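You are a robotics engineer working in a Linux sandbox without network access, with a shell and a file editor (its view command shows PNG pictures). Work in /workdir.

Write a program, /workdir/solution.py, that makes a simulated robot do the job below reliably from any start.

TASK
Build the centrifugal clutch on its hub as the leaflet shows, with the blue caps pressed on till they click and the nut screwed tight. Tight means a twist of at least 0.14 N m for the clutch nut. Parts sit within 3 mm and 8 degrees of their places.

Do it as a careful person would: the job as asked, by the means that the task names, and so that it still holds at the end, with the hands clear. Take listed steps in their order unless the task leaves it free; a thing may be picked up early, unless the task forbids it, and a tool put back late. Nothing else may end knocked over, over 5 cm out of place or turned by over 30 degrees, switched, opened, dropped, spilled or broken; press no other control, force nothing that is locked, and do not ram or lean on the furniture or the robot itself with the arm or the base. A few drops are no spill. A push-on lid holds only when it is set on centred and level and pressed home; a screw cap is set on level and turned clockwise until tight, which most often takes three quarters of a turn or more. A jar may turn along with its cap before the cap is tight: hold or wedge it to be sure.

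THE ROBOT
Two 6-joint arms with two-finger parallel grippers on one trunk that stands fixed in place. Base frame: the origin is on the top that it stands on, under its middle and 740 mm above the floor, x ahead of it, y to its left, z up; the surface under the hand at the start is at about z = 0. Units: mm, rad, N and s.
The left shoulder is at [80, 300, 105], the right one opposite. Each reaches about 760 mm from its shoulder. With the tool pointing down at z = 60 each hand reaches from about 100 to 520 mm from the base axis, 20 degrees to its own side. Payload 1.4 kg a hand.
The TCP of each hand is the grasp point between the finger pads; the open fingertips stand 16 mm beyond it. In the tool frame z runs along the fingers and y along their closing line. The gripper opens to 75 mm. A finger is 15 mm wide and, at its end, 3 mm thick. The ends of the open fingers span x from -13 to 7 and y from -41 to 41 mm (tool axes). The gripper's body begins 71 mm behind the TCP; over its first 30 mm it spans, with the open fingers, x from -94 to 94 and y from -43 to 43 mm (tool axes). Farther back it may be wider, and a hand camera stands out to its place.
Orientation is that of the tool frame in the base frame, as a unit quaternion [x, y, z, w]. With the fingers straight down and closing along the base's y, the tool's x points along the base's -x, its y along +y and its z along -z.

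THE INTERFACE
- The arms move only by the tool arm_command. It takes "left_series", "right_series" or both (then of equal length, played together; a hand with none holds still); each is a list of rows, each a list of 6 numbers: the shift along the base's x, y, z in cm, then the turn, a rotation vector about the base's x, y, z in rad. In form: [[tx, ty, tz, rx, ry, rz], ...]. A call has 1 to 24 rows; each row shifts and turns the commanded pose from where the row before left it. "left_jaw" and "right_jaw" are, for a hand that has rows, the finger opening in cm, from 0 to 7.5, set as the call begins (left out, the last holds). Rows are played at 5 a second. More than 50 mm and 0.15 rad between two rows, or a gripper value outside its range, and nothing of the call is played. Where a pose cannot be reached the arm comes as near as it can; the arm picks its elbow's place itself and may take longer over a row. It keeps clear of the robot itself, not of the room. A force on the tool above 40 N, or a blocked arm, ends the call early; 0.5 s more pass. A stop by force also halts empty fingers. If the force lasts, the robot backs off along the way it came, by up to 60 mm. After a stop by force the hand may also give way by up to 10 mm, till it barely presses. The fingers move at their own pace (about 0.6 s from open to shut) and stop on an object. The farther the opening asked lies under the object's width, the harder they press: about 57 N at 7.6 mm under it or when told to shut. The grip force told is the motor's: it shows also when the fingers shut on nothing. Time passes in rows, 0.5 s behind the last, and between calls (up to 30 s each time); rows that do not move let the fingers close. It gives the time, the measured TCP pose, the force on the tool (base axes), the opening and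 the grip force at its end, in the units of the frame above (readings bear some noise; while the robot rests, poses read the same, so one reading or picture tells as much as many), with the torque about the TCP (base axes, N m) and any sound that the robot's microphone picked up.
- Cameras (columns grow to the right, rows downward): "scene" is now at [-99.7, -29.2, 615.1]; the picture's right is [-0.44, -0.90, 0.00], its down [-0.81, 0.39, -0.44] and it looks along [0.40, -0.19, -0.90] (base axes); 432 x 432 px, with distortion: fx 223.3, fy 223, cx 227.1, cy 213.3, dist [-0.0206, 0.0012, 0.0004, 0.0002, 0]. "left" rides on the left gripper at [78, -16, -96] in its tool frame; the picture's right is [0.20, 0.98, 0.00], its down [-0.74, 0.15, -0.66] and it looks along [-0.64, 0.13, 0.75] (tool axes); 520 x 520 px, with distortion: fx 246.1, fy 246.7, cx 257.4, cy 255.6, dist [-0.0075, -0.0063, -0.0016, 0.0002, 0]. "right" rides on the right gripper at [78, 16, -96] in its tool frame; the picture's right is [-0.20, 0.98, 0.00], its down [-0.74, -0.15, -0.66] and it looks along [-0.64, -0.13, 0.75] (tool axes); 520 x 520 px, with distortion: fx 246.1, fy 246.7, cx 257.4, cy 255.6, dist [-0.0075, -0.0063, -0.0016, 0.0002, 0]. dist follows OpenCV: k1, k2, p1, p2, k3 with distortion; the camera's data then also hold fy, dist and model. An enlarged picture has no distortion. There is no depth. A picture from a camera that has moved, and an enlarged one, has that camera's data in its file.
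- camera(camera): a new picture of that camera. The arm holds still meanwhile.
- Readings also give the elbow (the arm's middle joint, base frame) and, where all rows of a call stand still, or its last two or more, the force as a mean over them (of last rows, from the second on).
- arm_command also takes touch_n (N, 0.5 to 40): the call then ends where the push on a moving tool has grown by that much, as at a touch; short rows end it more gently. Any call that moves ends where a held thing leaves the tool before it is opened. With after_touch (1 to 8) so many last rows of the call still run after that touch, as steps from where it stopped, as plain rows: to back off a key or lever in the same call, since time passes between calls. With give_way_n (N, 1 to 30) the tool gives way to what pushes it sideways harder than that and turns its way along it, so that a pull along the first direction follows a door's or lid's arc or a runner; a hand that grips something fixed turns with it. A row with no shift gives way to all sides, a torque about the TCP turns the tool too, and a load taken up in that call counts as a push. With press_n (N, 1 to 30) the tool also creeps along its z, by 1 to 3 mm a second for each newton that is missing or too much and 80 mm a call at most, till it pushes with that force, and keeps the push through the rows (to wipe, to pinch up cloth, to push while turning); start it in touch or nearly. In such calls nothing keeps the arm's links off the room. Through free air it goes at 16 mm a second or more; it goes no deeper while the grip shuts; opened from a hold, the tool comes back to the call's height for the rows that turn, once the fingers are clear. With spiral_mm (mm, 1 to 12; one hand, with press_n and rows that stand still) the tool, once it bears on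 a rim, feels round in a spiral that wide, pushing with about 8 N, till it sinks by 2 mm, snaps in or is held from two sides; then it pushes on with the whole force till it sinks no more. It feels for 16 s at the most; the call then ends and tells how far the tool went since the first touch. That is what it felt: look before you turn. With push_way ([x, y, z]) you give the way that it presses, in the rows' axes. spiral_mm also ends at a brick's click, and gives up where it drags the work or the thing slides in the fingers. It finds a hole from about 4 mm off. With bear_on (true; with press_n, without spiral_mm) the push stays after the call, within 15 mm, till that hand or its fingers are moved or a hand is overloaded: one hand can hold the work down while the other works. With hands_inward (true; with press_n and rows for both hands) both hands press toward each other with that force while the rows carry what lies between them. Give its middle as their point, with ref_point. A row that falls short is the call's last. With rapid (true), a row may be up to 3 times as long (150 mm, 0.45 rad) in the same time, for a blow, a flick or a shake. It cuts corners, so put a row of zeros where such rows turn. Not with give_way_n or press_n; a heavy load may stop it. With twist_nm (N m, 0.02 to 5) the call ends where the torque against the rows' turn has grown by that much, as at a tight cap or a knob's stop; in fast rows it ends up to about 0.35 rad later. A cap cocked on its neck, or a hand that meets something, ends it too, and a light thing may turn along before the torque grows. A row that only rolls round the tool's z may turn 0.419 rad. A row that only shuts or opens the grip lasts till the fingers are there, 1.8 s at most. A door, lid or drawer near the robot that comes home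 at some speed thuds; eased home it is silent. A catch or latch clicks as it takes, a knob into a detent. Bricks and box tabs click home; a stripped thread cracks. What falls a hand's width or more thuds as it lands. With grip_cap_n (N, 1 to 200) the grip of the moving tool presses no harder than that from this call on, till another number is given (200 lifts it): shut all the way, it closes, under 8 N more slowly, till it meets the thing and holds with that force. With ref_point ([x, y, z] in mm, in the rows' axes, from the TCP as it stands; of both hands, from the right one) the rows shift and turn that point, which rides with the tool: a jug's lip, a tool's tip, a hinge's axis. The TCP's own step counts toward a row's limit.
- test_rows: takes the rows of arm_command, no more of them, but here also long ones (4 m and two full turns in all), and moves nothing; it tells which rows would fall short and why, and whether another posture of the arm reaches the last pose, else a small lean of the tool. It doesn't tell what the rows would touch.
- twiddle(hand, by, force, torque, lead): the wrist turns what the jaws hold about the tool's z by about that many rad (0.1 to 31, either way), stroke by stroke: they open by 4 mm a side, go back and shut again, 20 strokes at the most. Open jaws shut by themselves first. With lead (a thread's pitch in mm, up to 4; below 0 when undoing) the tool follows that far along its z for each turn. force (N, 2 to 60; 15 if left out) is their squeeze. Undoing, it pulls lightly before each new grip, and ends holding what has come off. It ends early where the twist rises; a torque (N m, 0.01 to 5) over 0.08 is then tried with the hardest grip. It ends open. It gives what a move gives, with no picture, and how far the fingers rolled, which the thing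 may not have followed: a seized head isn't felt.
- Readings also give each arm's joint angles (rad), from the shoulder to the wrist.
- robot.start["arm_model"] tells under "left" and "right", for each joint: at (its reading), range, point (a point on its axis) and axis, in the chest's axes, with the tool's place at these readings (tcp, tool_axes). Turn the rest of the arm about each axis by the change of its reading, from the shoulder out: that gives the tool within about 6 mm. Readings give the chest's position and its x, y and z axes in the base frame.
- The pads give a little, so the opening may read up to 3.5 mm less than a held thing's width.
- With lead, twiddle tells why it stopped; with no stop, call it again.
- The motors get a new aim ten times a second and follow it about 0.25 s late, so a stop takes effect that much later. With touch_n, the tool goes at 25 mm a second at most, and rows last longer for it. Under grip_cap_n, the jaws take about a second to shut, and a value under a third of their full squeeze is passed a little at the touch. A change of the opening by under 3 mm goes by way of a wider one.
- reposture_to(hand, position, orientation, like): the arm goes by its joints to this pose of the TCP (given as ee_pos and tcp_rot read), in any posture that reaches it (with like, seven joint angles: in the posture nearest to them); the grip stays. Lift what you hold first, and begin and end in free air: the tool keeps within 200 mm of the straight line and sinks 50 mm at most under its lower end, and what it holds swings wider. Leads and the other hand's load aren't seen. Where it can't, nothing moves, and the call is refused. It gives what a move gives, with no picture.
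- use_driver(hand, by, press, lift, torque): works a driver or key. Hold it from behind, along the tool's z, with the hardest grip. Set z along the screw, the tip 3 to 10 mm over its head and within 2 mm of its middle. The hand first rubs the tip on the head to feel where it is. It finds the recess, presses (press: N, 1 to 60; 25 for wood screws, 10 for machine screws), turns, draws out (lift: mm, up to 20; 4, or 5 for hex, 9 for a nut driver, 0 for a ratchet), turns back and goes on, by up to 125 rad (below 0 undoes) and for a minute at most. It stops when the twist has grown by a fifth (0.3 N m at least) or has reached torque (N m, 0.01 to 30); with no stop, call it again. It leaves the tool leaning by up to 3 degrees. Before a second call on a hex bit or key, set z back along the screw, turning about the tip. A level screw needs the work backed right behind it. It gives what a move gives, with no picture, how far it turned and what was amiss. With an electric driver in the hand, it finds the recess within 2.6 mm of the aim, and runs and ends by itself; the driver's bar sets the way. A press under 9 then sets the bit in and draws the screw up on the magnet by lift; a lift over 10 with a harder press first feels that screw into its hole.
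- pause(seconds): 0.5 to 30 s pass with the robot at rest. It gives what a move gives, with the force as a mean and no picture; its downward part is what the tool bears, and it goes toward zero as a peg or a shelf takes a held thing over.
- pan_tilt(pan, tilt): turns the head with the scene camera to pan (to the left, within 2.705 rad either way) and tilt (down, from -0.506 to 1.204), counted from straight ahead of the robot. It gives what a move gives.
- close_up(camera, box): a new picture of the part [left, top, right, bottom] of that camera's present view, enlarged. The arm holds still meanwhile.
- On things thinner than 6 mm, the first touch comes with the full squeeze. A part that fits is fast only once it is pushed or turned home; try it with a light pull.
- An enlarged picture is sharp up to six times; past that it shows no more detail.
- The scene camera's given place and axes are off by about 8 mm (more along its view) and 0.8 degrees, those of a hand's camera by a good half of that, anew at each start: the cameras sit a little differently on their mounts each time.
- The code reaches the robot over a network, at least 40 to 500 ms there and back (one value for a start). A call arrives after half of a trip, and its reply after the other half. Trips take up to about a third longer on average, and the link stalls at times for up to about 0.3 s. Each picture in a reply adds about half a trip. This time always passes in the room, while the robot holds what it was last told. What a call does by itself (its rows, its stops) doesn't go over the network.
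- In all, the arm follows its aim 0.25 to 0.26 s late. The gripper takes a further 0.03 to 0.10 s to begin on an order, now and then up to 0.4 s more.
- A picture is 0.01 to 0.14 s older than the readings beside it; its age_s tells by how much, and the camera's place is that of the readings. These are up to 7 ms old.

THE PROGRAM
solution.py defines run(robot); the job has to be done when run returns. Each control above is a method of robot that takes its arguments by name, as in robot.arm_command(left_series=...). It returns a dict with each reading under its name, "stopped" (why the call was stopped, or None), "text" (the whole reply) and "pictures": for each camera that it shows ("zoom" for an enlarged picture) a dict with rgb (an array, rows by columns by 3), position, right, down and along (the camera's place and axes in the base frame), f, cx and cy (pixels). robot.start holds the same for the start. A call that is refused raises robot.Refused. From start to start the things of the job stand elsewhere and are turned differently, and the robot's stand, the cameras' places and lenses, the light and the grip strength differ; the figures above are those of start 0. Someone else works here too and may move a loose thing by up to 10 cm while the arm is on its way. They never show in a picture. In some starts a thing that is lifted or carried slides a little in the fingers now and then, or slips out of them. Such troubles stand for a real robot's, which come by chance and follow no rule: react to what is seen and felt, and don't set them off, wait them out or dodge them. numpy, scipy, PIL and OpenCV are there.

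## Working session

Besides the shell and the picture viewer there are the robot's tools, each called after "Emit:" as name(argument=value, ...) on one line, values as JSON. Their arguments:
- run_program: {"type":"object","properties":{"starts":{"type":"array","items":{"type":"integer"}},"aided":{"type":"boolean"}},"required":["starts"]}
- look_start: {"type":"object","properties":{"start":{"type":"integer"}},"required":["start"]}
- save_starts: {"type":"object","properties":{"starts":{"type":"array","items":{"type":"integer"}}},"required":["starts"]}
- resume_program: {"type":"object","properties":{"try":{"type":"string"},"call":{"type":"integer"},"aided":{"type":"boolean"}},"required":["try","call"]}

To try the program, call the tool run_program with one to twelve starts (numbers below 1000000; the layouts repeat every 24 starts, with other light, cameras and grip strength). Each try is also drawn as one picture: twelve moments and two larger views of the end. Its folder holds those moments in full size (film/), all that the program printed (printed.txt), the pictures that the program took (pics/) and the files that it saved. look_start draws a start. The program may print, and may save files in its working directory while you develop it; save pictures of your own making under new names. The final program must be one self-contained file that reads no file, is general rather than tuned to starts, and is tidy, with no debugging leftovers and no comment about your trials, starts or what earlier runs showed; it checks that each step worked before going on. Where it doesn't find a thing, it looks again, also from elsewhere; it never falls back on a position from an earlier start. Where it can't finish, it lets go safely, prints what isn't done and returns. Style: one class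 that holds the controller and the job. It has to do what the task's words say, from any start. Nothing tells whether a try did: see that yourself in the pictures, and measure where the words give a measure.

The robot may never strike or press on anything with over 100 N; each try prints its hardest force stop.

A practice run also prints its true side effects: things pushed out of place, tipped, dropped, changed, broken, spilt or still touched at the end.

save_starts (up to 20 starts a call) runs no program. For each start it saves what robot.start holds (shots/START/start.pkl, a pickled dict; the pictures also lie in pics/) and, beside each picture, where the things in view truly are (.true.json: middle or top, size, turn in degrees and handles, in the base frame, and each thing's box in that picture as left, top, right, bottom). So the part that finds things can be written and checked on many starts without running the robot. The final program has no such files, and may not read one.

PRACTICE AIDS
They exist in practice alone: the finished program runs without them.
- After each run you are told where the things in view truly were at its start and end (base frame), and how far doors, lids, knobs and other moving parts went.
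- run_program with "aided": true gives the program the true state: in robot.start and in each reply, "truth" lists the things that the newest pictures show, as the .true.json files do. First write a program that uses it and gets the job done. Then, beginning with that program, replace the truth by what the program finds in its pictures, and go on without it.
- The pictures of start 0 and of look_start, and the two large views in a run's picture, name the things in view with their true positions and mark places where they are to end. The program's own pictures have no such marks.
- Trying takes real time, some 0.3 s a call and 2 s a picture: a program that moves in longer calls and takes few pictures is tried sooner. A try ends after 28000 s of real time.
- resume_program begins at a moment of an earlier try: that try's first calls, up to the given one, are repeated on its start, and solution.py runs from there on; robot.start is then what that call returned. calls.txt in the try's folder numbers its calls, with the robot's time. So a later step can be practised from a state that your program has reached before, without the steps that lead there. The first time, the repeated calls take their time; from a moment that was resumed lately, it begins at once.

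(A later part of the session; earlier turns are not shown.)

```bash
cd /workdir; cat src/b_models.py src/c_arm.py
```

```text
# ---------------------------------------------------------------- the clutch
# Every part has its origin in the middle of its foot and its axis along z.

PIN_CIRCLE = 37.7
DISC_TOP, LONG_PIN_TOP, SHORT_PIN_TOP, SHAFT_TOP = 39.1, 65.9, 52.9, 103.9

# The jig: the hub's red base, the peg board beside it with its two rails, and what sticks out of them.
BASE_YAW = -44 * DEG
BASE, BOARD, RAILS = (0, 0, 72, 72, 8), (-12.6, 236.5, 87.6, 105.5, 8.6), (-12, 161, 18, 9, 16)
STUDS = [*[(x, y, 5.5, 12) for x in (-61.4, 61.4) for y in (-61.4, 61.4)],
         *[(x, y, 3.6, 10.5) for x in (-92.7, 68.7) for y in (137.8, 335)],
         *[(x, y, radius, 16) for x, radius in ((-11.5, 2.3), (-70.3, 3.3)) for y in (211.3, 261.7, 312)]]


def sleeve(radius, height, chamfer, face, foot, bore, closed=False):
    """A short tube, chamfered to this radius at its top face, and by so much at its foot."""
    rims = [rim(radius, foot), rim(radius, height - chamfer), rim(face, height), rim(bore, 0)]
    return join(tube(radius, 0, height - chamfer), tube(radius, height - chamfer, height, top_radius=face),
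                *rims, *([] if closed else [rim(bore, height)]))


def spindle_shape():
    pieces = [tube(49.85, 33.7, DISC_TOP), rim(49.85, DISC_TOP), rim(49.85, 33.7), rim(14.2, 41.3),
              tube(7.5, 41.3, 87), tube(5, 89, 102.4), rim(4.35, SHAFT_TOP)]
    for k in range(6):
        at = polar(PIN_CIRCLE, 60 * k * DEG)
        radius, tip, top = (2.5, 1.77, SHORT_PIN_TOP) if k % 2 else (3.5, 2.47, LONG_PIN_TOP)
        pieces += [tube(radius, DISC_TOP, top - 1.5, at), rim(tip, top, at)]
    return join(*pieces)


def slab(x, y, length, width, top):
    """A rectangle on the bench, given in the axes of the hub's base by its middle and half sides."""
    corners = [[x + i * length, y + j * width, 0] for i, j in ((1, 1), (-1, 1), (-1, -1), (1, -1))]
    return prism(apply(spin(BASE_YAW), corners)[:, :2], 0.7, top, 3)


def shoe_shape():
    """Its origin is the hub's axis, and its pivot hole lies on the x axis."""
    body, lining = np.linspace(-13.7, 89.8, 15) * DEG, np.linspace(12.2, 89.3, 13) * DEG
    return join(prism(np.r_[polar(49.16, body), polar(24.3, body[::-1])], 0, 15.4),
                prism(np.r_[polar(51.64, lining), polar(48, lining[::-1])], 0, 14.9),
                rim(6.6, 15.4, polar(PIN_CIRCLE, 0)), rim(6.6, 15.4, polar(PIN_CIRCLE, 60 * DEG)))


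def plate_shape():
    holes = [rim(4.16, 1.7, polar(PIN_CIRCLE, 120 * k * DEG)) for k in range(3)]
    return join(tube(47.08, 0, 1.7, bore=22.1), rim(47.08, 1.7), tube(24.3, 1.7, 10.3, bore=22.1),
                rim(24.3, 10.3), rim(22.1, 10.3), rim(22.1, 0.4), *holes)


def drum_shape():
    teeth = (np.arange(48) // 4 * 30 + np.tile([-11, -2, 2, 11], 12)) * DEG
    sprocket = prism(polar(np.tile([18, 22.7, 22.7, 18], 12), teeth), 41.5, 46, 2.5)
    sprocket.edges = sprocket.edges[sprocket.edges[:, 2] > 45.9]
    return join(tube(55.5, 0, 32), rim(55.5, 0), rim(54.9, 32.8), sprocket,
                tube(14.6, 33, 47.5), rim(14.6, 47.5), rim(11.9, 47.5))


def turns_of(count):
    return np.array([spin(2 * np.pi * k / count) for k in range(count)])


def kind(form, radius, height, turns, grain, width, tip, grips, force, foot=(0, 0)):
    """A kind of part. It looks the same in so many turns about its axis and is searched for with
    that grain. The fingers close on that width with that force, their tips so high above its
    foot; each grip gives the place between them and the direction of the hand's camera."""
    centre = np.r_[foot, height / 2]
    return Record(form=form, radius=radius, height=height, turns=turns_of(turns), grain=grain, width=width,
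                  force=force, foot=np.r_[foot, 0], middle=centre, span=norm(form.edges[:, :3] - centre).max(),
                  grips=[shift(0, 0, tip) @ grip for grip in grips])


ROUND, CENTRED = 36, [np.eye(4)]
BUSH = sleeve(6.0, 16.15, 1.0, 5.19, 0.7, 4.33)
DAMPER = sleeve(6.02, 13.55, 0.85, 4.93, 1.1, 2.83)
CAP = sleeve(6.64, 10.03, 1.1, 5.66, 0, 3.9, closed=True)
WASHER = sleeve(13.97, 2.94, 0.55, 13.56, 0.2, 6.0)
BEARING = join(tube(11.43, 0, 48.1), *[rim(r, z) for r in (11.52, 8.3) for z in (0, 48.1)])
NUT = join(prism(polar(11.07, 60 * np.arange(6) * DEG), 0, 15, 1), rim(5.25, 15), rim(5.25, 0))
SHOE_GRIPS = [spin(a * DEG) @ shift(36.9, 0, 0) @ spin(b * DEG) for a in (26, 38, 50) for b in (90, -90)]
KINDS = {
    "bush": kind(BUSH, 6, 16, ROUND, 0.4, 12, 5.5, CENTRED, 35),
    "damper": kind(DAMPER, 6, 13.6, ROUND, 0.4, 12, 4.5, CENTRED, 20),
    "shoe": kind(shoe_shape(), 14, 15.4, 1, 1.2, 29.5, 7, SHOE_GRIPS, 50, polar(34, 38 * DEG)),
    "plate": kind(plate_shape(), 47, 10.3, 3, 1.5, 48.6, 4, [spin(a * DEG) for a in range(0, 120, 15)], 45),
    "cap": kind(CAP, 6.6, 10, ROUND, 0.4, 13.2, 3.5, CENTRED, 35),
    "bearing": kind(BEARING, 11.4, 48, ROUND, 0.8, 22.8, 26, CENTRED, 35),
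    "drum": kind(drum_shape(), 55.5, 47.5, 12, 1.5, 44.5, 36.5, [spin(15 * DEG)], 55),
    "washer": kind(WASHER, 14, 2.9, ROUND, 0.6, 28, 0.2, CENTRED, 30),
    "nut": kind(NUT, 11, 15, 6, 0.6, 19, 5, CENTRED, 45),
}
SPINDLE = spindle_shape()
HUB = join(SPINDLE, slab(*BASE))
JIG = join(HUB, slab(*BOARD))
LEAFLET = join(line([140, -210, 265], [0, -210, 3], 4), line([0, -210, 3], [0, 210, 3], 4),
               line([0, 210, 3], [140, 210, 265], 4))

# The leaflet's steps: each part's seats on the hub, the heights at which its foot meets a pin or
# a shoulder on the way down, and how far above its seat the fingers have to stop.
ON_PINS = turns_of(3)
STEPS = {name: Record(seats=seats, entries=entries, short=short) for name, seats, entries, short in [
    ("bush", ON_PINS @ shift(PIN_CIRCLE, 0, DISC_TOP), [LONG_PIN_TOP], 0),
    ("damper", ON_PINS @ spin(60 * DEG) @ shift(PIN_CIRCLE, 0, DISC_TOP), [SHORT_PIN_TOP], 0),
    ("shoe", ON_PINS @ shift(0, 0, DISC_TOP), [55.1], 5),
    ("plate", [shift(0, 0, 55.1)], [LONG_PIN_TOP], 0),
    ("cap", ON_PINS @ shift(PIN_CIRCLE, 0, 57.5), [LONG_PIN_TOP], 3),
    ("bearing", [shift(0, 0, 41.3)], [SHAFT_TOP, 89], 0),
    ("drum", [shift(0, 0, 41.3)], [58], 0),
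    ("washer", [shift(0, 0, 89.3)], [SHAFT_TOP], 4),
    ("nut", [shift(0, 0, 92.4)], [SHAFT_TOP], 9),
]}
PITCH = 1.5

# One finger in the tool frame, with y counted from its pad: the tip and the wider root.
FINGER_TIP = np.array([[4.72, 0, 15.75], [4.72, 2.84, 15.75], [-6.9, 0, 15.75], [-6.9, 2.84, 15.75],
                       [4.67, 0, -14], [4.67, 8.26, -14], [-30.3, 0, -14], [-30.3, 7, -14]])
FINGER_ROOT = np.r_[FINGER_TIP[4:], [[6.5, 0, -62], [6.5, 21, -62], [-68, 0, -62], [-68, 19, -62]]]
PALM = np.array([[x, y, z] for x in (-90, 8) for y in (-46, 46) for z in (-62, -100)])
BETWEEN_TIPS = np.array([-1.1, 0, 15.75])
GAZE = np.array([-0.37, 0, 0.93])  # a direction in which the hand's camera sees past the fingers


def both_fingers(corners, opening):
    corners = corners + Y * opening / 2
    return [corners, corners * [1, -1, 1]]


def leaning(lean, place=(0, 0, 0)):
    """The tool's pose with its fingertips at a place, pointing down but for a lean about their closing line."""
    return pose(rot(Y * lean) @ rot(X * np.pi), place) @ shift(*-BETWEEN_TIPS)


def upright_grasps(name):
    """The tool's poses in a standing part's frame, and what speaks against each. A pad bridges
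    a shoe's hollow side, so there the middle between its slanting edges has to lie on the grip."""
    sort = KINDS[name]
    leans = np.array([0] if name == "nut" else [-24, -16, -8, 0, 8, 16, 24, 32]) * DEG
    grasps = [grip @ leaning(lean, X * (3.4 - 9.7 * lean) * (name == "shoe")) for grip in sort.grips for lean in leans]
    return Record(taking=np.array(grasps), putting=np.array(grasps), turns=sort.turns,
                  costs=np.tile(3 * leans ** 2, len(sort.grips)))


def righting_grasps(part):
    """The same for a tipped part. The hand takes it leaning one way and sets it down leaning the
    other, near enough to upright for it to fall on its foot; one on its head comes to lie."""
    sort = KINDS[part.name]
    tall = sort.height > 30
    at = sort.middle + 14 * tall * Z
    tipped = 180 if part.pose[2, 2] < -0.7 else 90
    pairs = np.array([(tipped - first, second) for first in (20, 28, 36) for second in np.array([28, 36]) + 10 * tall])
    pairs = np.r_[pairs, -pairs] * DEG
    taking, putting = (np.array([leaning(lean, at) @ shift(0, 0, 2.5) for lean in leans]) for leans in pairs.T)
    turns = turns_of(ROUND)
    if part.name != "cap":
        turns = np.r_[turns, pose(rot(X * np.pi), Z * sort.height) @ turns]
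    left = np.abs(pairs[:, 0] - pairs[:, 1])
    return Record(taking=taking, putting=putting, costs=6 * (left - left.min()),
                  turns=turns[np.abs((part.pose @ turns)[:, 2, 1]) < 0.1])


def hand_balls(opening):
    """The hand with its camera as balls (x, y, z, radius), with more to spare away from the tips."""
    points = []
    for hull, levels in ((FINGER_TIP, (0, 0.3, 0.65)), (FINGER_ROOT, (0, 0.25, 0.5, 0.75, 1))):
        for level in levels:
            a, b, c, d = hull[:4] + level * (hull[4:] - hull[:4])
            points += [a, c, *np.linspace(b, d, 3 + int(norm(d - b) / 14))]
    points = np.vstack([*both_fingers(np.array(points), opening), PALM])
    bulges = [[85, 0, -104, 36], [40, 0, -120, 16], [-44, 0, -135, 40], [-44, 0, -175, 55]]
    return np.r_[np.c_[points, 0.03 * norm(points - BETWEEN_TIPS)], bulges]


# ---------------------------------------------------------------- room to move
# A block is an upright box with rounded corners: x, y, top, corner radius, half length, half width, yaw.

def block(at, top, radius, half=(0, 0), yaw=0):
    return [*at[:2], top, radius, *half, yaw]


def middle(part):
    return apply(part.pose, KINDS[part.name].middle)


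def upright(part):
    return part.pose[2, 2] > 0.75


def solid_blocks(form, T):
    return [block(top, top[2], solid.radius) for solid in form.solids for top in apply(T, [[*solid.at, solid.z1]])]


def part_blocks(part):
    sort = KINDS[part.name]
    if part.name == "shoe":
        cores = np.c_[polar(38, np.linspace(0, 76, 5) * DEG), np.full(5, sort.height / 2)]
    elif part.pose[2, 2] < 0.99:
        cores = np.outer([0.2, 0.5, 0.8], Z * sort.height)
    else:
        return solid_blocks(sort.form, part.pose)
    top = apply(part.pose, sort.form.edges[:, :3])[:, 2].max()
    return [block(core, top, sort.radius) for core in apply(part.pose, cores)]


def gaps(points, blocks):
    """The distance of each point from the nearest block, negative inside one."""
    least = np.full(points.shape[:-1], 999.0)
    low, high = points.reshape(-1, 3).min(0), points.reshape(-1, 3).max(0)
    for x, y, top, radius, length, width, yaw in blocks:
        if norm(np.clip([x, y, min(top, high[2])], low, high) - [x, y, min(top, high[2])]) > radius + length + width + 40:
            continue
        dx, dy = points[..., 0] - x, points[..., 1] - y
        if length:
            u = np.abs(dx * np.cos(yaw) + dy * np.sin(yaw)) - length
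            v = np.abs(dy * np.cos(yaw) - dx * np.sin(yaw)) - width
            beside = np.maximum(u, v) - radius
        else:
            beside = np.hypot(dx, dy) - radius
        least = np.minimum(least, np.maximum(beside, points[..., 2] - top))
    return least


def riding(poses, balls):
    """For each tool pose, the middles of the balls that ride on the tool."""
    return balls[:, :3] @ np.swapaxes(poses[..., :3, :3], -1, -2) + poses[..., None, :3, 3]


def clearance(poses, balls, blocks):
    return (gaps(np.float32(riding(poses, balls)), blocks) - balls[:, 3]).min(-1)


def crowding(room):
    """A cost that fades with room and has no end below -1."""
    return np.where(room > -1, 4 * np.exp(-np.maximum(room, -1)), np.inf)


def cheapest(plans):
    return min(plans, key=lambda plan: plan.cost, default=Record(cost=np.inf))


def scenery_blocks(leaflet):
    """The leaning leaflet as a flight of steps, and the feet of the robot's mast and arms."""
    steps = [block(apply(leaflet, [150 + x, 0, 0]), 1.9 * x + 38, 0, (150, 210), heading(leaflet[:, 0]))
             for x in range(0, 140, 20)]
    feet = [each for foot in ARM_FEET.values() for each in (block(foot, 4, 0, (38, 102)), block(foot, 140, 40))]
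    return steps + feet + [block((-5, 0), 15, 62)]


def jig_blocks(hub):
    """The floors that parts may rest on, and the things that stick out of them."""
    base = hub @ spin(BASE_YAW)
    slabs = [block(apply(base, [x, y, 0]), top, 0, half, heading(base[:, 0])) for x, y, *half, top in (BASE, BOARD, RAILS)]
    studs = [block(apply(base, [x, y, 0]), top, radius) for x, y, radius, top in STUDS]
    return [block((0, 0), 0, 5000), *slabs[:2]], slabs[2:] + studs + solid_blocks(SPINDLE, hub @ shift(0, 0, 1))


# ---------------------------------------------------------------- the arms
# Joint angles count about the axes below for both arms, from an arm stretched straight up.

ARM_FEET = {"left": np.array([60.0, 300, 105]), "right": np.array([60.0, -300, 105])}
JOINT_AXES = np.array([Z, Y, Y, Y, X, Z])
LINKS = np.array([[20, 0, 0], [0, 0, 264], [-60, 0, 245], [0, 0, 74], [0, 0, 0], [44, 0, 166.3]])
JOINT_RANGE = np.array([[-2.58, -1.535, 0.3, -1.535, -1.535, -2.059],
                        [2.58, 2.059, 3.054, 1.535, 1.535, 2.059]])
REST = np.array([0, -0.6, 1.55, 0.4, 0, 0])
BACKLASH = 0.1 * DEG

# The mast and the arms' feet as capsules: start, run and radius.
BODY = [([26, 0, 0], 600 * Z - 261 * X, 6), ([-5, 0, 0], 13 * Z, 29),
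        *[([x, y - 69, 25], 138 * Y, 16) for x, y, _ in ARM_FEET.values()],
        *[([x, y, 0], 97 * Z, 37) for x, y, _ in ARM_FEET.values()]]

# What makes an arm's readings differ from the truth: offsets of the six joints, and small steps
# of its foot, of its tool, and of its tool in the present posture alone. Usual values and spreads.
UNITS = np.r_[[DEG] * 6, [1, 1, 1, DEG, DEG, DEG] * 3]
USUAL_ERROR = UNITS * np.r_[0, 0.65, 0.2, 0, 0, 0, 0, 0, 0, 0, -1, 0, 1.3, 0, -0.8, 0, 0.15, -0.3, np.zeros(6)]
ERROR_SPREAD = UNITS * np.r_[1.2, 0.4, 0.5, 2.3, 1.5, 2.3, 10, 7, 2, 0.3, 0.3, 0.1,
                             0.5, 0.5, 0.5, 0.3, 0.3, 0.2, 0.9, 0.9, 0.9, 0.3, 0.3, 0.25]


def tool_at(foot, joints):
    R, place = np.eye(3), foot
    for axis, link, angle in zip(JOINT_AXES, LINKS, joints):
        R = R @ rot(axis * angle)
        place = place + R @ link
    return pose(R, place)


def joints_for(foot, T):
    """The joint angles for a tool pose, or for many; out of range where it is out of reach."""
    R = T[..., :3, :3]
    wrist = T[..., :3, 3] - R @ LINKS[5] - foot
    turn = np.arctan2(wrist[..., 1], wrist[..., 0])
    cos, sin = np.cos(turn)[..., None], np.sin(turn)[..., None]
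    outward, sideways = cos * R[..., 0, :] + sin * R[..., 1, :], cos * R[..., 1, :] - sin * R[..., 0, :]
    pitch = np.arctan2(outward[..., 2], R[..., 2, 2])
    pitch = wrap(pitch - 2) + 2
    out = norm(wrist[..., :2]) - LINKS[0, 0] - LINKS[3, 2] * np.sin(pitch)
    up = wrist[..., 2] - LINKS[3, 2] * np.cos(pitch)
    upper, fore = norm(LINKS[1:3])
    bend = np.arccos(np.clip((out ** 2 + up ** 2 - upper ** 2 - fore ** 2) / (2 * upper * fore), -1, 1))
    shoulder = np.arctan2(out, up) - np.arctan2(fore * np.sin(bend), upper + fore * np.cos(bend))
    elbow = bend - np.arctan2(LINKS[2, 0], LINKS[2, 2])
    return np.stack([turn, shoulder, elbow, pitch - shoulder - elbow,
                     -np.arcsin(np.clip(sideways[..., 2], -1, 1)),
                     np.arctan2(sideways[..., 0], sideways[..., 1])], -1)


def slack(joints):
    """How far the joint nearest to its limit is from it."""
    return np.minimum(joints - JOINT_RANGE[0], JOINT_RANGE[1] - joints).min(-1)


def body_gap(arm, poses, opening):
    """About how much nearer to its body the robot would let the hand come."""
    balls = np.array([[91, -19 * np.sign(arm.foot[1]), -91, 36], [-45, 0, -176, 70]] +
                     [[x, side * y, z, radius] for side in (-1, 1) for x, y, z, radius in
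                      ([-73, 25, -57, 52], [-8, 25, -57, 52], [-16, opening / 2, -20, 56], [0, opening / 2, 8, 44])])
    points, least = riding(poses, balls), np.inf
    for start, run, radius in BODY:
        along = np.clip((points - start) @ run / (run @ run), 0, 1)[..., None]
        least = np.minimum(least, norm(points - start - along * run) - radius - balls[:, 3])
    return least.min(-1)


def true_tool(arm, read, error):
    """Where the tool is when it is read at this pose."""
    joints = joints_for(arm.foot, read) + error[:6] + [arm.play, 0, 0, 0, 0, 0]
    return shift(*arm.foot) @ nudge(error[6:12]) @ tool_at(np.zeros(3), joints) @ nudge(error[12:18] + error[18:])


def joints_to_reach(arm, T):
    """The joint readings at which the tool truly is at this pose, or at these poses."""
    foot, tool = shift(*arm.foot) @ nudge(arm.error[6:12]), nudge(arm.error[12:18] + arm.error[18:])
    return joints_for(np.zeros(3), inv(foot) @ T @ inv(tool)) - arm.error[:6]


def raised(arm, T, height):
    """The pose lifted to a height, and leaning outward as far as the wrist then needs."""
    place = np.r_[T[:2, 3], height]
    across = np.cross(unit((place - arm.foot) * [1, 1, 0]), Z)
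    poses = np.array([pose(rot(across * lean * DEG) @ T[:3, :3], place) for lean in range(0, 60, 2)])
    return poses[np.argmax(np.minimum(slack(joints_to_reach(arm, poses)), 0.01))]


def sweep(foot, start, end):
    """Tool poses, a row apart, on the even way between two sets of joint angles."""
    fine = [tool_at(foot, joints) for joints in np.linspace(start, end, 9)]
    steps = np.array([step_of(inv(a) @ b) for a, b in zip(fine, fine[1:])])
    rows = int(8 * max(norm(steps[:, :3]).max() / 42, norm(steps[:, 3:]).max() / 0.135)) + 1
    return [tool_at(foot, joints) for joints in np.linspace(start, end, rows + 1)[1:]]
```

```bash
cd /workdir; cat src/d_survey.py
```

```text
# ---------------------------------------------------------------- finding things on the bench

# How a part may rest: tipped by so many degrees, and the turns in which that is searched for.
UPRIGHT, LYING = (0, [0]), (90, range(0, 180, 15))
ATTITUDES = {
    "drum": [(0, range(0, 30, 10))],
    "plate": [(0, range(0, 120, 10))],
    "shoe": [(0, range(0, 360, 6))],
    "bearing": [UPRIGHT, (90, range(0, 180, 9))],
    "washer": [UPRIGHT, (22, range(0, 360, 45))],
    "nut": [(0, range(0, 60, 12)), LYING],
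    "cap": [UPRIGHT, (180, [0]), (90, range(0, 360, 20))],
    "bush": [UPRIGHT, LYING],
    "damper": [UPRIGHT, LYING],
}

# A part's colour against the bench, as ranges of logarithms: lightness, red over blue, and green.
TINTS = {
    "drum": [(-1.2, -0.6), (-0.45, -0.25), (-0.05, 0.0)],
    "plate": [(-0.4, 0.7), (0.1, 0.5), (0.14, 0.23)],
    "shoe": [(-0.2, 0.6), (-0.42, -0.12), (-0.04, 0.04)],
    "bearing": [(-1.05, 0.4), (-0.25, 0.62), (-0.05, 0.16)],
    "washer": [(-0.2, 0.8), (-0.45, -0.12), (-0.03, 0.04)],
    "nut": [(-0.3, 0.6), (-0.4, -0.08), (-0.02, 0.04)],
    "cap": [(-0.5, 0.4), (-1.6, -1.0), (-0.1, 0.05)],
    "bush": [(-0.7, 0.3), (0.3, 1.0), (-0.15, 0.26)],
    "damper": [(-1.1, -0.5), (-0.5, -0.28), (-0.06, 0.02)],
}
LIKELY, SURE = 0.38, 0.66


def stitch(whole, tiles):
    """One sharp picture from close-ups, each evened out to the colours of the whole view."""
    f, n = np.median([tile.f for tile in tiles]), len(whole.rgb)
    corners = np.vstack([([[0], [n - 1]] - tile.lens[:2, 2]) * f / tile.f for tile in tiles])
    low = np.floor(corners.min(0))
    size = tuple((np.ceil(corners.max(0)) - low).astype(int))
    ramp = np.minimum(np.minimum(np.arange(n), np.arange(n)[::-1]) + 0.1, 20)
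    grid = np.dstack(np.meshgrid(np.arange(12, n, 24), np.arange(12, n, 24))) - 0.5
    total = 0
    for tile in tiles:
        rays = 500 * np.dstack([(grid - tile.lens[:2, 2]) / tile.f, np.ones(grid.shape[:2])])
        gain = np.median((sample(cv2.blur(whole.smooth, (3, 3)), project(whole, rays)) + 1) /
                         (sample(cv2.blur(tile.smooth, (24, 24)), grid) + 1), (0, 1))
        layers = np.dstack([tile.rgb * gain, np.ones((n, n))]) * np.outer(ramp, ramp)[..., None]
        total += cv2.warpAffine(np.float32(layers), np.c_[np.eye(2), -tile.lens[:2, 2] - low * tile.f / f] * f / tile.f, size)
    right, down, along, position = whole.pose[:3].T
    view = make_view(dict(rgb=np.uint8(np.clip(total[..., :3] / np.maximum(total[..., 3:], 1e-6), 0, 255)),
                          f=f, cx=-low[0], cy=-low[1], right=right, down=down, along=along, position=position))
    view.masked = cv2.dilate(np.uint8(total[..., 3] == 0), np.ones((9, 9)))
    return view


def red_middle(view):
    """About where the hub's red base lies, or None. The red on the leaflet is farther off."""
    hue, strength, light = cv2.split(cv2.cvtColor(view.rgb, cv2.COLOR_RGB2HSV))
    rows, columns = np.nonzero(((hue > 168) | (hue < 3)) & (strength > 110) & (light > 60))
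    points = on_plane(view, np.c_[columns, rows], BASE[4])[:, :2] if len(rows) else np.zeros((0, 2))
    points = points[(points[:, 0] > 100) & (points[:, 0] < 480) & (np.abs(points[:, 1]) < 520)]
    if len(points) < 150:
        return None
    centre = points[norm(points - np.median(points, 0)).argmin()]
    for _ in range(4):
        centre = np.array(cv2.minAreaRect(np.float32(points[norm(points - centre) < 115]))[0])
    return np.r_[centre, 0]


def find_jig(view, near):
    """The jig's pose before the camera: first its square base, then which side has the board."""
    guesses = [inv(view.pose) @ shift(*near) @ spin(turn * DEG) for turn in range(0, 90, 3)]
    base = locate(view, slab(*BASE), guesses, 30, 2, [9, 9, 9, 0.02, 0.02, 0.1], [(SPINDLE, guesses[0])])
    return best(fit(view, JIG, base.pose @ spin(k * np.pi / 2), [4, 4, 4, 0.012, 0.012, 0.02], 12) for k in range(4))


def find_leaflet(view, hub):
    """The pose of the leaflet's lower edge. It stands behind the hub."""
    behind = hub @ spin(BASE_YAW) @ shift(205, 0, 0)
    guesses = [inv(view.pose) @ behind @ shift(x, y, 0) @ spin(turn * DEG)
               for x in (-25, 0, 25) for y in range(-90, 91, 30) for turn in (-2, 0, 2)]
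    found = locate(view, LEAFLET, guesses, 18, 2, [9, 9, 0.5, 0.003, 0.003, 0.03])
    return on_bench(view.pose @ found.pose) if found.score > 0.55 else behind


def on_bench(T):
    return shift(*T[:2, 3], 0) @ spin(heading(T[:, 0]))


def floor_at(floors, point):
    return max(floor[2] for floor in floors if gaps(point * [[1, 1, 0]] - Z, [floor])[0] < 0)


def lowest(part):
    return apply(part.pose, KINDS[part.name].form.edges[:, :3])[:, 2].min()


def grounded(view, name, T, floors):
    """The part at pose T, slid along the line of sight till it rests on the highest floor that it meets."""
    part = Record(name=name, pose=T)
    ray = middle(part) - view.pose[:3, 3]
    for height in sorted({floor[2] for floor in floors}, reverse=True):
        part.pose = shift(*ray * (height - lowest(part)) / ray[2]) @ part.pose
        if floor_at(floors, middle(part)) >= height:
            break
    return part


def silhouette(view, part):
    corners = project(view, apply(inv(view.pose) @ part.pose, KINDS[part.name].form.edges[:, :3]))
    return cv2.fillConvexPoly(np.zeros_like(view.masked), cv2.convexHull(np.int32(corners)), 1)


def tint_error(name, colours, bench):
    """How far colours lie outside the range of a kind of part, in units of what light may change."""
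    mix = np.array([[1 / 3, 1, -0.5], [1 / 3, 0, 1], [1 / 3, -1, -0.5]])
    tint = np.log((colours + 3.0) / (bench + 3.0)) @ mix
    return norm((tint - np.clip(tint, *np.transpose(TINTS[name]))) / [0.4, 0.2, 0.08])


def contrast(colours, ground, plain):
    """From 0 to 1, how plainly colours differ from a ground; a mere shadow counts for little."""
    change = np.log((colours + 20.0) / (ground + 20.0))
    return np.clip(norm(change - 0.6 * change.mean(-1, keepdims=True)) / plain - 0.4, 0, 1)


def likely_spots(view, name, bench):
    """The pixels where something of a part's size and colour stands out, the plainest first."""
    sort = KINDS[name]
    scale = 4 * view.pose[2, 3] / view.f / max(sort.radius, sort.span / 2)
    small = cv2.resize(view.rgb, None, fx=scale, fy=scale, interpolation=cv2.INTER_AREA)
    likeness = contrast(small, cv2.medianBlur(small, 31), 0.12) * np.exp(-tint_error(name, small, bench) ** 2)
    blobs = cv2.GaussianBlur(likeness, (0, 0), 2.5) - 0.8 * cv2.GaussianBlur(likeness, (0, 0), 6)
    for _ in range(300):
        spot = cv2.minMaxLoc(blobs)[3]
        cv2.circle(blobs, spot, 6, -1, -1)
        yield (np.array(spot) + 0.5) / scale


def match_part(view, name, pixel, floors, others, bench):
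    """The attitudes and places in which a part may explain the picture round a pixel, with their merits."""
    sort, camera = KINDS[name], inv(view.pose)
    spot = on_plane(view, pixel, 12)[0]
    near = crop(view, pixel, (2.2 * sort.span + 4) * view.f / apply(camera, spot)[2])
    for lean, turns in ATTITUDES[name]:
        guesses = [camera @ pose(rot(Z * turn * DEG) @ rot(X * lean * DEG), spot) @ shift(*-sort.middle) for turn in turns]
        give = 0.1 if name == "washer" else 0.01
        spread = [3, 3, 3, give, 0.2 if lean == 90 else give, 0.2 if len(sort.turns) < ROUND and not lean else 1e-3]
        for T in search(near, sort.form, guesses, sort.span, 1.5 * sort.grain, others, keep=2):
            T = camera @ grounded(view, name, view.pose @ T, floors).pose
            ray = np.r_[unit(inv(T)[:3, 3]), 0, 0, 0]
            found = fit(near, sort.form, T, np.diag(np.square(spread)) - 8 * np.outer(ray, ray),
                        max(3, 3 * sort.grain * view.f / T[2, 3]), others)
            if found.score > 0.35:
                part = grounded(view, name, view.pose @ found.pose, floors)
                inside = silhouette(near, part)
                colour = np.array(cv2.mean(near.rgb, cv2.erode(inside, np.ones((3, 3))))[:3])
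                around = cv2.dilate(inside, np.ones((11, 11))) - cv2.dilate(inside, np.ones((5, 5)))
                part.merit = found.score * min(found.shown / 0.7, 1) * np.exp(-tint_error(name, colour, bench) ** 2)
                part.ring = cv2.mean(contrast(near.smooth, colour, 0.08), around)[0]
                part.merit *= min(part.ring / 0.9, 1)
                part.found = found
                yield part


def find_parts(view, wanted, area, floors, built):
    """What looks like the wanted parts in an area. Large ones come first and cover their place."""
    pixels = project(view, apply(inv(view.pose), area))
    bench = np.median(sample(view.smooth, pixels[None, in_picture(view, pixels)])[0], 0)
    others = [(form, inv(view.pose) @ T) for form, T in built]
    parts = []
    for name in sorted(wanted, key=lambda name: -KINDS[name].span):
        spots = (pixel for pixel in likely_spots(view, name, bench)
                 if in_picture(view, pixel) and norm(area - on_plane(view, pixel, 0)).min() < 15)
        for rank, pixel in enumerate(islice(spots, 60)):
            for part in apart(match_part(view, name, pixel, floors, others, bench)):
                part.rank = rank
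                parts.append(part)
                if part.merit > SURE:
                    view.masked |= silhouette(view, part)
            if sum(part.name == name and part.merit > SURE for part in parts) >= wanted[name]:
                break
    return apart(parts)


def apart(parts):
    """The parts by falling merit, without those that would share their place with a better one."""
    kept = []
    for part in sorted(parts, key=lambda part: -part.merit):
        if part.merit > LIKELY and not any(overlap(part, other) or overlap(other, part) for other in kept):
            kept.append(part)
    return kept


def overlap(part, other):
    return gaps(middle(part)[None], part_blocks(other))[0] < 2


def work_area(hub, scenery):
    """Points, 20 mm apart, of the free bench round the hub that an arm can reach."""
    points = apply(hub @ spin(BASE_YAW), np.mgrid[-330:290:20, -540:541:20, 0:1].reshape(3, -1).T)
    stretch = np.min([norm(points[:, :2] - foot[:2]) for foot in ARM_FEET.values()], 0)
    return points[(norm(points - hub[:3, 3]) < 540) & (stretch < 600) & (gaps(points, scenery) > 5)]
```

```bash
cd /workdir; sed -n 1,380p src/e_job.py
```

```text
# ---------------------------------------------------------------- the job

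HEAD_TILT = 1.1
TIGHT = 0.3  # N m: twice what the nut needs, as the torque is only reckoned from the motors


class ClutchBuilder:
    """Steers the two arms by their cameras and builds the clutch."""

    def __init__(self, robot):
        self.robot = robot
        self.reading = robot.start
        self.arms = [self.new_arm(side) for side in ARM_FEET]
        self.hub = self.head = self.area = None
        self.floors, self.fixtures = [], []
        self.loose, self.fitted = [], []
        self.mishaps, self.mirages = [], []
        self.heard = ""
        self.unsure = False
        self.relays = 0

    def new_arm(self, side):
        arm = Record(side=side, foot=ARM_FEET[side], error=USUAL_ERROR.copy(), doubt=np.diag(ERROR_SPREAD ** 2),
                     play=0.0, view=make_view(self.robot.start["pictures"][side]), part=None, grasp=None,
                     resting=False, knows_hub=False)
        arm.aim = self.read_tool(arm)
        arm.mount = inv(arm.view.pose) @ arm.aim
        arm.joints = joints_for(arm.foot, arm.aim)
        return arm

    # ------------------------------------------------------------ moving

    def read_tool(self, arm):
        turn = Rotation.from_quat(self.reading[arm.side + "_tcp_rot"])
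        return pose(turn.as_matrix(), self.reading[arm.side + "_ee_pos"])

    def tool(self, arm):
        return true_tool(arm, self.read_tool(arm), arm.error)

    def opening(self, arm):
        return self.reading[arm.side + "_opening"]

    def take_reading(self, arm, reading):
        """What was learnt about one posture fades as the arm leaves it."""
        self.reading, arm.resting = reading, False
        self.heard += "".join(line for line in reading["text"].splitlines() if "heard" in line)
        joints = joints_for(arm.foot, self.read_tool(arm))
        arm.play = np.clip(arm.play - joints[0] + arm.joints[0], -BACKLASH, BACKLASH)
        kept = np.r_[np.ones(18), np.full(6, np.exp(-0.03 - norm(joints - arm.joints) / 0.8))]
        arm.error = arm.error * kept
        arm.doubt = arm.doubt * np.outer(kept, kept) + np.diag(ERROR_SPREAD ** 2 * (1.00002 - kept ** 2))
        arm.joints = joints

    def play(self, arm, aims, jaw=None, **options):
        """Command these poses, a row each. Returns False if the twist asked for ended it early."""
        if jaw is not None:
            options[arm.side + "_jaw"] = float(np.clip(jaw, 0, 75)) / 10
        for first in range(0, len(aims), 24):
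            way = [arm.aim, *aims[first:first + 24]]
            rows = [np.r_[(b - a)[:3, 3] / 10, rotvec(b @ inv(a))].tolist() for a, b in zip(way, way[1:])]
            self.take_reading(arm, self.robot.arm_command(**{arm.side + "_series": rows}, **options))
            arm.aim, stopped = way[-1], self.reading["stopped"]
            if stopped:
                arm.aim = self.read_tool(arm)
                if "twist_nm" in options and "torque" in stopped:
                    return False
                raise RuntimeError(f"the {arm.side} arm was stopped: {stopped}")
        return True

    def glide(self, arm, postures, **options):
        """Move through these sets of joint angles, easing into the last."""
        postures = [joints_for(arm.foot, arm.aim), *np.clip(postures, *JOINT_RANGE)]
        aims = [arm.aim] + [T for a, b in zip(postures, postures[1:]) for T in sweep(arm.foot, a, b)]
        nearly = aims[-1] @ nudge(0.25 * step_of(inv(aims[-1]) @ aims[-2]))
        self.play(arm, aims[1:-1] + [nearly, aims[-1], aims[-1]], **options)

    def slide(self, arm, by, pace):
        """Shift the commanded pose by so much, no farther than pace in a row."""
        shares = np.r_[np.linspace(0, 1, int(norm(by) / pace) + 2)[1:], 1]
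        self.play(arm, [shift(*by * share) @ arm.aim for share in shares])

    def settle(self, arm, point, goal, within, tries=6):
        """Ease the sticking joints on till a point of the tool is at its goal."""
        for _ in range(tries):
            off = goal - apply(self.tool(arm), point)
            if norm(off * [1, 1, 0.5]) < within:
                return
            self.play(arm, [shift(*np.clip(0.8 * off, -4, 4)) @ arm.aim])

    def blocks(self, without=None):
        """Everything that stands on the floors."""
        parts = [part for part in self.loose + self.fitted if part is not without]
        return self.fixtures + [each for part in parts for each in part_blocks(part)]

    def travel(self, arm, target, **options):
        """Go up, across and down to a tool pose, no higher than it takes to stay clear."""
        balls, blocks = hand_balls(self.opening(arm)), self.floors + self.blocks(arm.part)
        if arm.part:
            load = apply(inv(arm.grasp), KINDS[arm.part.name].form.edges[::5, :3])
            balls = np.r_[balls, np.c_[load, np.full(len(load), 2)]]
        ends = self.tool(arm), target
        for height in min(T[2, 3] for T in ends) + np.arange(0, 260, 15):
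            up, down = ([joints_to_reach(arm, raised(arm, T, z)) for z in
                         np.linspace(T[2, 3], max(height, T[2, 3]), int(max(height - T[2, 3], 0) / 35 + 1.99))]
                        for T in ends)
            across = [true_tool(arm, tool_at(arm.foot, joints), arm.error) for joints in
                      np.linspace(up[-1], down[-1], int(norm(up[-1] - down[-1]) / 0.06) + 2)]
            if clearance(np.array(across), balls, blocks).min() > 16:
                break
        self.glide(arm, up[1:] + down[::-1], **options)
        off = step_of(inv(arm.aim) @ self.read_tool(arm))
        if norm(off[:3]) > 15 or norm(off[3:]) > 6 * DEG:
            arm.aim = self.read_tool(arm)
            raise RuntimeError(f"the {arm.side} arm did not arrive")

    def rise(self, arm, *heights):
        T = self.tool(arm)
        self.glide(arm, [joints_to_reach(arm, raised(arm, T, T[2, 3] + height)) for height in heights])

    def rest(self, but=None):
        """Lift the arms out of each other's way and out of the head's view."""
        for arm in self.arms:
            if arm is not but and not arm.resting:
                self.travel(arm, true_tool(arm, tool_at(arm.foot, REST), arm.error))
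                arm.resting = True

    # ------------------------------------------------------------ looking with a hand

    def enlarge(self, camera, whole, pixels):
        """A close-up of the part of a camera's view that holds these pixels."""
        full = len(whole.rgb)
        low, high = np.clip([pixels.min(0), pixels.max(0)], 0, full)
        size = int(np.clip((high - low).max(), np.ceil(full / 6), full))
        left, top = np.clip((low + high - size) / 2, 0, full - size).astype(int).tolist()
        reply = self.robot.close_up(camera=camera, box=[left, top, left + size, top + size])
        return make_view(reply["pictures"]["zoom"])

    def hand_view(self, arm, form, T, margin):
        """A close-up of a shape at T (camera frame)."""
        points = apply(T, form.edges[:, :3])
        pixels = project(arm.view, np.r_[points - margin * (X + Y), points + margin * (X + Y)])
        return self.enlarge(arm.side, arm.view, pixels)

    def hand(self, arm):
        """The shape of the hand and its pose before its own camera."""
        opening = self.opening(arm)
        return shape(hulls=[*both_fingers(FINGER_TIP, opening), *both_fingers(FINGER_ROOT, opening), PALM]), arm.mount

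    def find_fingers(self, arm):
        """Learn from the open fingertips how the camera sits on the hand."""
        fingers = shape(hulls=both_fingers(FINGER_TIP, self.opening(arm)))
        view = self.enlarge(arm.side, arm.view, project(arm.view, arm.mount[:3, 3]) + [[-105], [105]])
        found = locate(view, fingers, [shift(0, 0, depth) @ arm.mount for depth in range(-14, 15, 2)],
                       12, 0.5, [5, 5, 5, 0.003, 0.003, 0.003])
        trace(view, "fingers", fingers, found, arm.mount)
        if found.score > 0.5:
            arm.mount = found.pose

    def sight(self, arm, form, where, spread, grain, others=(), turns=(0,), least=0.5):
        """Find a shape that should be at where, within spread, and correct the arm's error by it.

        Returns its pose, or None if it is not seen there.
        """
        read = self.read_tool(arm)

        def expected(error):
            return arm.mount @ inv(true_tool(arm, read, error)) @ where

        guess = expected(arm.error)
        slope = np.array([step_of(inv(guess) @ expected(arm.error + step)) for step in np.eye(24) * 1e-4]).T / 1e-4
        doubt = slope @ arm.doubt @ slope.T + np.diag(np.square(spread))
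        vague = np.sqrt(np.linalg.eigvalsh(doubt[:3, :3])[-1])
        radius = 3 * vague + 3
        others = [(other, guess @ inv(where) @ T) for other, T in others] + [self.hand(arm)]
        if arm.part:
            others.append((KINDS[arm.part.name].form, arm.mount @ inv(arm.grasp)))
        depths = np.arange(-int(vague / 2.5), int(vague / 2.5) + 1) * 5
        guesses = [shift(*unit(guess[:3, 3]) * depth) @ guess @ spin(turn) for depth in depths for turn in turns]
        view = self.hand_view(arm, form, guess, radius)
        leeway = 2 * doubt + np.diag([1, 1, 1, 1e-4, 1e-4, 1e-4])
        found = locate(view, form, guesses, radius, grain, leeway, others, keep=4)
        if len(turns) > 3:
            found = best(fit(view, form, found.pose @ spin(turn), leeway, 2 * grain * view.f / guess[2, 3], others) for turn in turns)
            period = len(turns) * (turns[1] - turns[0])
            found.pose = found.pose @ spin(-period * np.round(rotvec(inv(guess) @ found.pose)[2] / period))
            found = fit(view, form, found.pose, leeway, 3, others)
        trace(view, "sight %.1f" % vague, form, found, guess, others)
        if found.score < least:
            return None
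        gain = arm.doubt @ slope.T @ np.linalg.solve(np.eye(6) + found.info @ doubt, found.info)
        arm.error = arm.error + gain @ step_of(inv(guess) @ found.pose)
        arm.doubt = arm.doubt - gain @ slope @ arm.doubt
        arm.doubt = (arm.doubt + arm.doubt.T) / 2
        return self.tool(arm) @ inv(arm.mount) @ found.pose

    def built(self, without=None):
        return [(SPINDLE, self.hub)] + [(KINDS[part.name].form, part.pose) for part in self.fitted if part is not without]

    def sight_hub(self, arm):
        spread = [0.1, 0.1, 0.2, 0.002, 0.002, 0.002]
        turns = [0] if arm.knows_hub else np.array([-3, 0, 3]) * DEG
        if self.sight(arm, HUB, self.hub, spread, 1.5, self.built()[1:], turns, 0.45) is None:
            arm.doubt, arm.knows_hub = np.diag(ERROR_SPREAD ** 2), False
            raise RuntimeError(f"the {arm.side} hand does not find the hub")
        arm.knows_hub = True

    def sight_part(self, arm, part, spread, any_turn=False):
        """Measure the pose of a part that should be within spread of where it was. Returns whether it is seen."""
        sort, folds = KINDS[part.name], len(KINDS[part.name].turns)
        any_turn = any_turn and 1 < folds < ROUND and upright(part)
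        turns = (fractions(60 // folds | 1, 1) - 0.5) * 2 * np.pi / folds if any_turn else [0]
        yaw = 0.3 if any_turn else 1e-3 if folds == ROUND else 0.05
        lean = 0.03 if upright(part) and part.name != "washer" else 0.1
        seen = self.sight(arm, sort.form, part.pose, [*[spread] * 3, lean, lean, yaw], sort.grain, self.built(part), turns)
        if seen is not None:
            part.pose = seen
        return seen is not None

    def sight_load(self, arm):
        """Measure how the part sits between the fingers."""
        sort, guess = KINDS[arm.part.name], arm.mount @ inv(arm.grasp)
        self.check_grip(arm)
        view = self.hand_view(arm, sort.form, guess, 6)
        yaw = 1e-3 if len(sort.turns) == ROUND else 0.05
        spread, hand = [2, 2, 2, 0.03, 0.03, yaw], [self.hand(arm)]
        found = locate(view, sort.form, [guess], 7, sort.grain, spread, hand)
        if found.score < 0.65:
            pivot = arm.mount @ shift(-2, 0, 10)
            turns = [0] if len(sort.turns) == ROUND else range(-12, 13, 4)
            guesses = [pivot @ pose(rot(np.array([0, nod, turn]) * DEG)) @ inv(pivot) @ guess
                       for nod in range(-20, 21, 5) for turn in turns]
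            again = locate(view, sort.form, guesses, 7, sort.grain, spread, hand, keep=6)
            found = again if again.score > found.score + 0.08 else found
        trace(view, "load", sort.form, found, guess, [self.hand(arm)])
        if found.score < 0.45:
            raise RuntimeError(f"the {arm.part.name} does not sit right in the fingers")
        arm.grasp = inv(found.pose) @ arm.mount

    def look_at(self, arm, point):
        """Bring a hand to where its camera sees a point from as near as is safe."""
        eye = inv(arm.mount)[:3, 3]
        poses = np.array([shift(*point) @ turn @ pose(leaning(lean * DEG)) @ shift(*-eye - far * GAZE)
                          for far in (220, 270, 330, 400, 480) for lean in range(-20, 51, 10) for turn in turns_of(18)])
        rays = riding(poses, eye[None]) - point
        blocks = self.floors + self.blocks()
        costs = self.pose_costs(arm, poses, self.opening(arm), 10) + norm(rays[:, 0]) / 100
        costs += 9 * (clearance(poses, hand_balls(self.opening(arm)), blocks) < 35)
        costs += 3 * (gaps(point + rays * np.linspace(0.1, 1, 16)[:, None], blocks).min(1) < 0)
        self.rest(but=arm)
        self.travel(arm, poses[costs.argmin()])

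    def take_over(self, arm):
        """Make room for an arm, and let it learn its error from the hub if it has not yet."""
        self.rest(but=arm)
        if not arm.knows_hub:
            self.look_at(arm, apply(self.hub, DISC_TOP * Z))
            self.sight_hub(arm)

    def nearest_arm(self, point):
        return min(self.arms, key=lambda arm: norm(arm.foot - point))

    # ------------------------------------------------------------ finding the jig and the parts

    def whole_view(self, camera):
        return make_view(self.robot.camera(camera=camera)["pictures"][camera])

    def tiled_view(self, camera, points, stride):
        """A sharp picture of these points, put together from close-ups so many pixels apart."""
        whole = self.whole_view(camera)
        pixels = project(whole, apply(inv(whole.pose), points))
        pixels = pixels[in_picture(whole, pixels)]
        if not len(pixels):
            raise RuntimeError(f"the {camera} camera does not see the bench")
        corners = np.unique((pixels - pixels.min(0)) // stride, axis=0) * stride + pixels.min(0)
        return stitch(whole, [self.enlarge(camera, whole, corner + [[-3], [stride + 3]]) for corner in corners])

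    def find_hub(self):
        """Turn the head to the hub, and learn from the jig how the head's camera truly stands over the bench."""
        self.rest()
        for pan in (0, -0.6, 0.6, -1.2, 1.2):
            self.robot.pan_tilt(pan=pan, tilt=HEAD_TILT)
            near = red_middle(self.whole_view("scene"))
            if near is None:
                continue
            self.robot.pan_tilt(pan=float(heading(near + 400 * X)), tilt=HEAD_TILT)
            around = np.mgrid[-360:361:30, -360:361:30, 0:1].reshape(3, -1).T
            view = self.tiled_view("scene", near + around[norm(around) < 360], 100)
            found = find_jig(view, near)
            trace(view, "jig", JIG, found, found.pose)
            if found.score > 0.5:
                self.hub = on_bench(view.pose @ found.pose)
                self.head = view.pose = self.hub @ inv(found.pose)
                scenery = scenery_blocks(find_leaflet(view, self.hub))
                self.area = work_area(self.hub, scenery)
                self.floors, self.fixtures = jig_blocks(self.hub)
                self.fixtures += scenery
                return True
        raise RuntimeError("the hub is nowhere to be seen")

    def bench_views(self):
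        """The head's view of the work area, and then the hands' views of what is hidden from the head."""
        self.rest()
        view = self.tiled_view("scene", self.area, 66)
        view.pose = self.head
        yield view
        screens = [arm.foot for arm in self.arms] + [apply(self.hub, 50 * Z)]
        screens += [middle(part) + 25 * Z for part in self.loose if part.name == "drum"]
        eye = self.head[:3, 3]
        shadows = [eye + (screen - eye) * eye[2] / (eye[2] - screen[2] - 50) for screen in screens]
        for point in sorted(shadows[:2], key=lambda point: norm(point - self.hub[:3, 3]))[:1] + shadows[2:] + shadows[:2]:
            near = self.area[norm(self.area - point) < 170]
            if len(near) > 20:
                arm = self.nearest_arm(point)
                self.take_over(arm)
                self.look_at(arm, point)
                view = self.tiled_view(arm.side, near, 170)
                view.pose = self.tool(arm) @ inv(arm.mount)
                for hull in self.hand(arm)[0].hulls:
                    cv2.fillConvexPoly(view.masked, cv2.convexHull(np.int32(project(view, apply(arm.mount, hull)))), 1)
                yield view

    def free_seats(self, name):
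        taken = [part.seat for part in self.fitted if part.name == name]
        return [seat for seat in range(len(STEPS[name].seats)) if seat not in taken]

    def survey(self, names):
        """Look for the loose parts of these kinds, from ever new places till all are found."""
        wanted = {name: len(self.free_seats(name)) for name in names}
        self.loose = known = [part for part in self.loose if part.name not in names]
        on_hub = solid_blocks(SPINDLE, self.hub) + [each for part in self.fitted for each in part_blocks(part)]
        floors = self.floors + [each for each in on_hub if each[3] >= 14 and self.mishaps]
        found = []
        for view in self.bench_views():
            for part in self.fitted:
                if part.name in names:
                    view.masked |= silhouette(view, part)
            for part in find_parts(view, wanted, self.area, floors, self.built()):
                part.merit -= 0.15 * sum(norm(middle(part) - place) < 8 for place in self.mirages)
                part.merit -= 0.25 * any(overlap(part, other) for other in known)
                found.append(part)
            found = apart(found)
            likeliest = [part for name in names for part in [each for each in found if each.name == name][:wanted[name]]]
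            self.loose = known + likeliest
            show(view, found, likeliest)
            if sum(part.merit > 0.57 for part in likeliest) == sum(wanted.values()):
                break
        return True

    # ------------------------------------------------------------ planning

    def pose_costs(self, arm, poses, opening, rise, without=None):
        """How awkward each tool pose is: near a joint's limit, there or rise higher, near things or
        the robot itself, with the camera's view blocked, or like one in which something went wrong."""
        joints = joints_to_reach(arm, poses)
        spare = np.minimum(slack(joints), slack(joints_to_reach(arm, shift(0, 0, rise) @ poses)))
        costs = np.where((spare > 0.015) & (poses[..., 2, 2] < -0.6), 2 * np.exp(-np.abs(spare) / 0.05), np.inf)
        costs += 0.05 * joints[..., 5] ** 2
        fair = np.isfinite(costs)
        if fair.any():
            poses, balls, blocks = poses[fair], hand_balls(opening), self.blocks(without)
            sightline = np.c_[np.linspace(BETWEEN_TIPS, inv(arm.mount)[:3, 3], 14)[2:], np.full(12, 6)]
            costs[fair] += (crowding(clearance(poses, balls, blocks) / 2)
                            + crowding((clearance(poses, balls, self.floors) + 2) / 0.7)
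                            + crowding(np.minimum(*(body_gap(arm, shift(0, 0, up) @ poses, opening) for up in (0, 40))) / 8)
                            + np.clip(1 - clearance(poses, sightline, blocks) / 5, 0, 1.5)
                            + sum(2 * np.exp(-(norm((poses - T)[:, :2, 3]) / 25) ** 2 - (norm((poses - T)[:, :3, 0]) / 0.5) ** 2)
                                  for T in self.mishaps))
        return costs

    def plan(self, arm, part, places, rise):
        """For each of these places, the best way for an arm to take a part and set it there."""
        sort = KINDS[part.name]
        grasps = upright_grasps(part.name) if upright(part) else righting_grasps(part)
        taking = self.pose_costs(arm, part.pose @ grasps.turns @ grasps.taking[:, None], sort.width + 11, 15, part)
        costs = np.tile(taking.min(1, initial=np.inf) + grasps.costs, (len(places), 1))
        fair = np.isfinite(costs[0])
        puts = np.array(places)[:, None, None] @ sort.turns @ grasps.putting[fair, None]
        costs[:, fair] += self.pose_costs(arm, puts, sort.width + 4, rise, part).min(-1)
```

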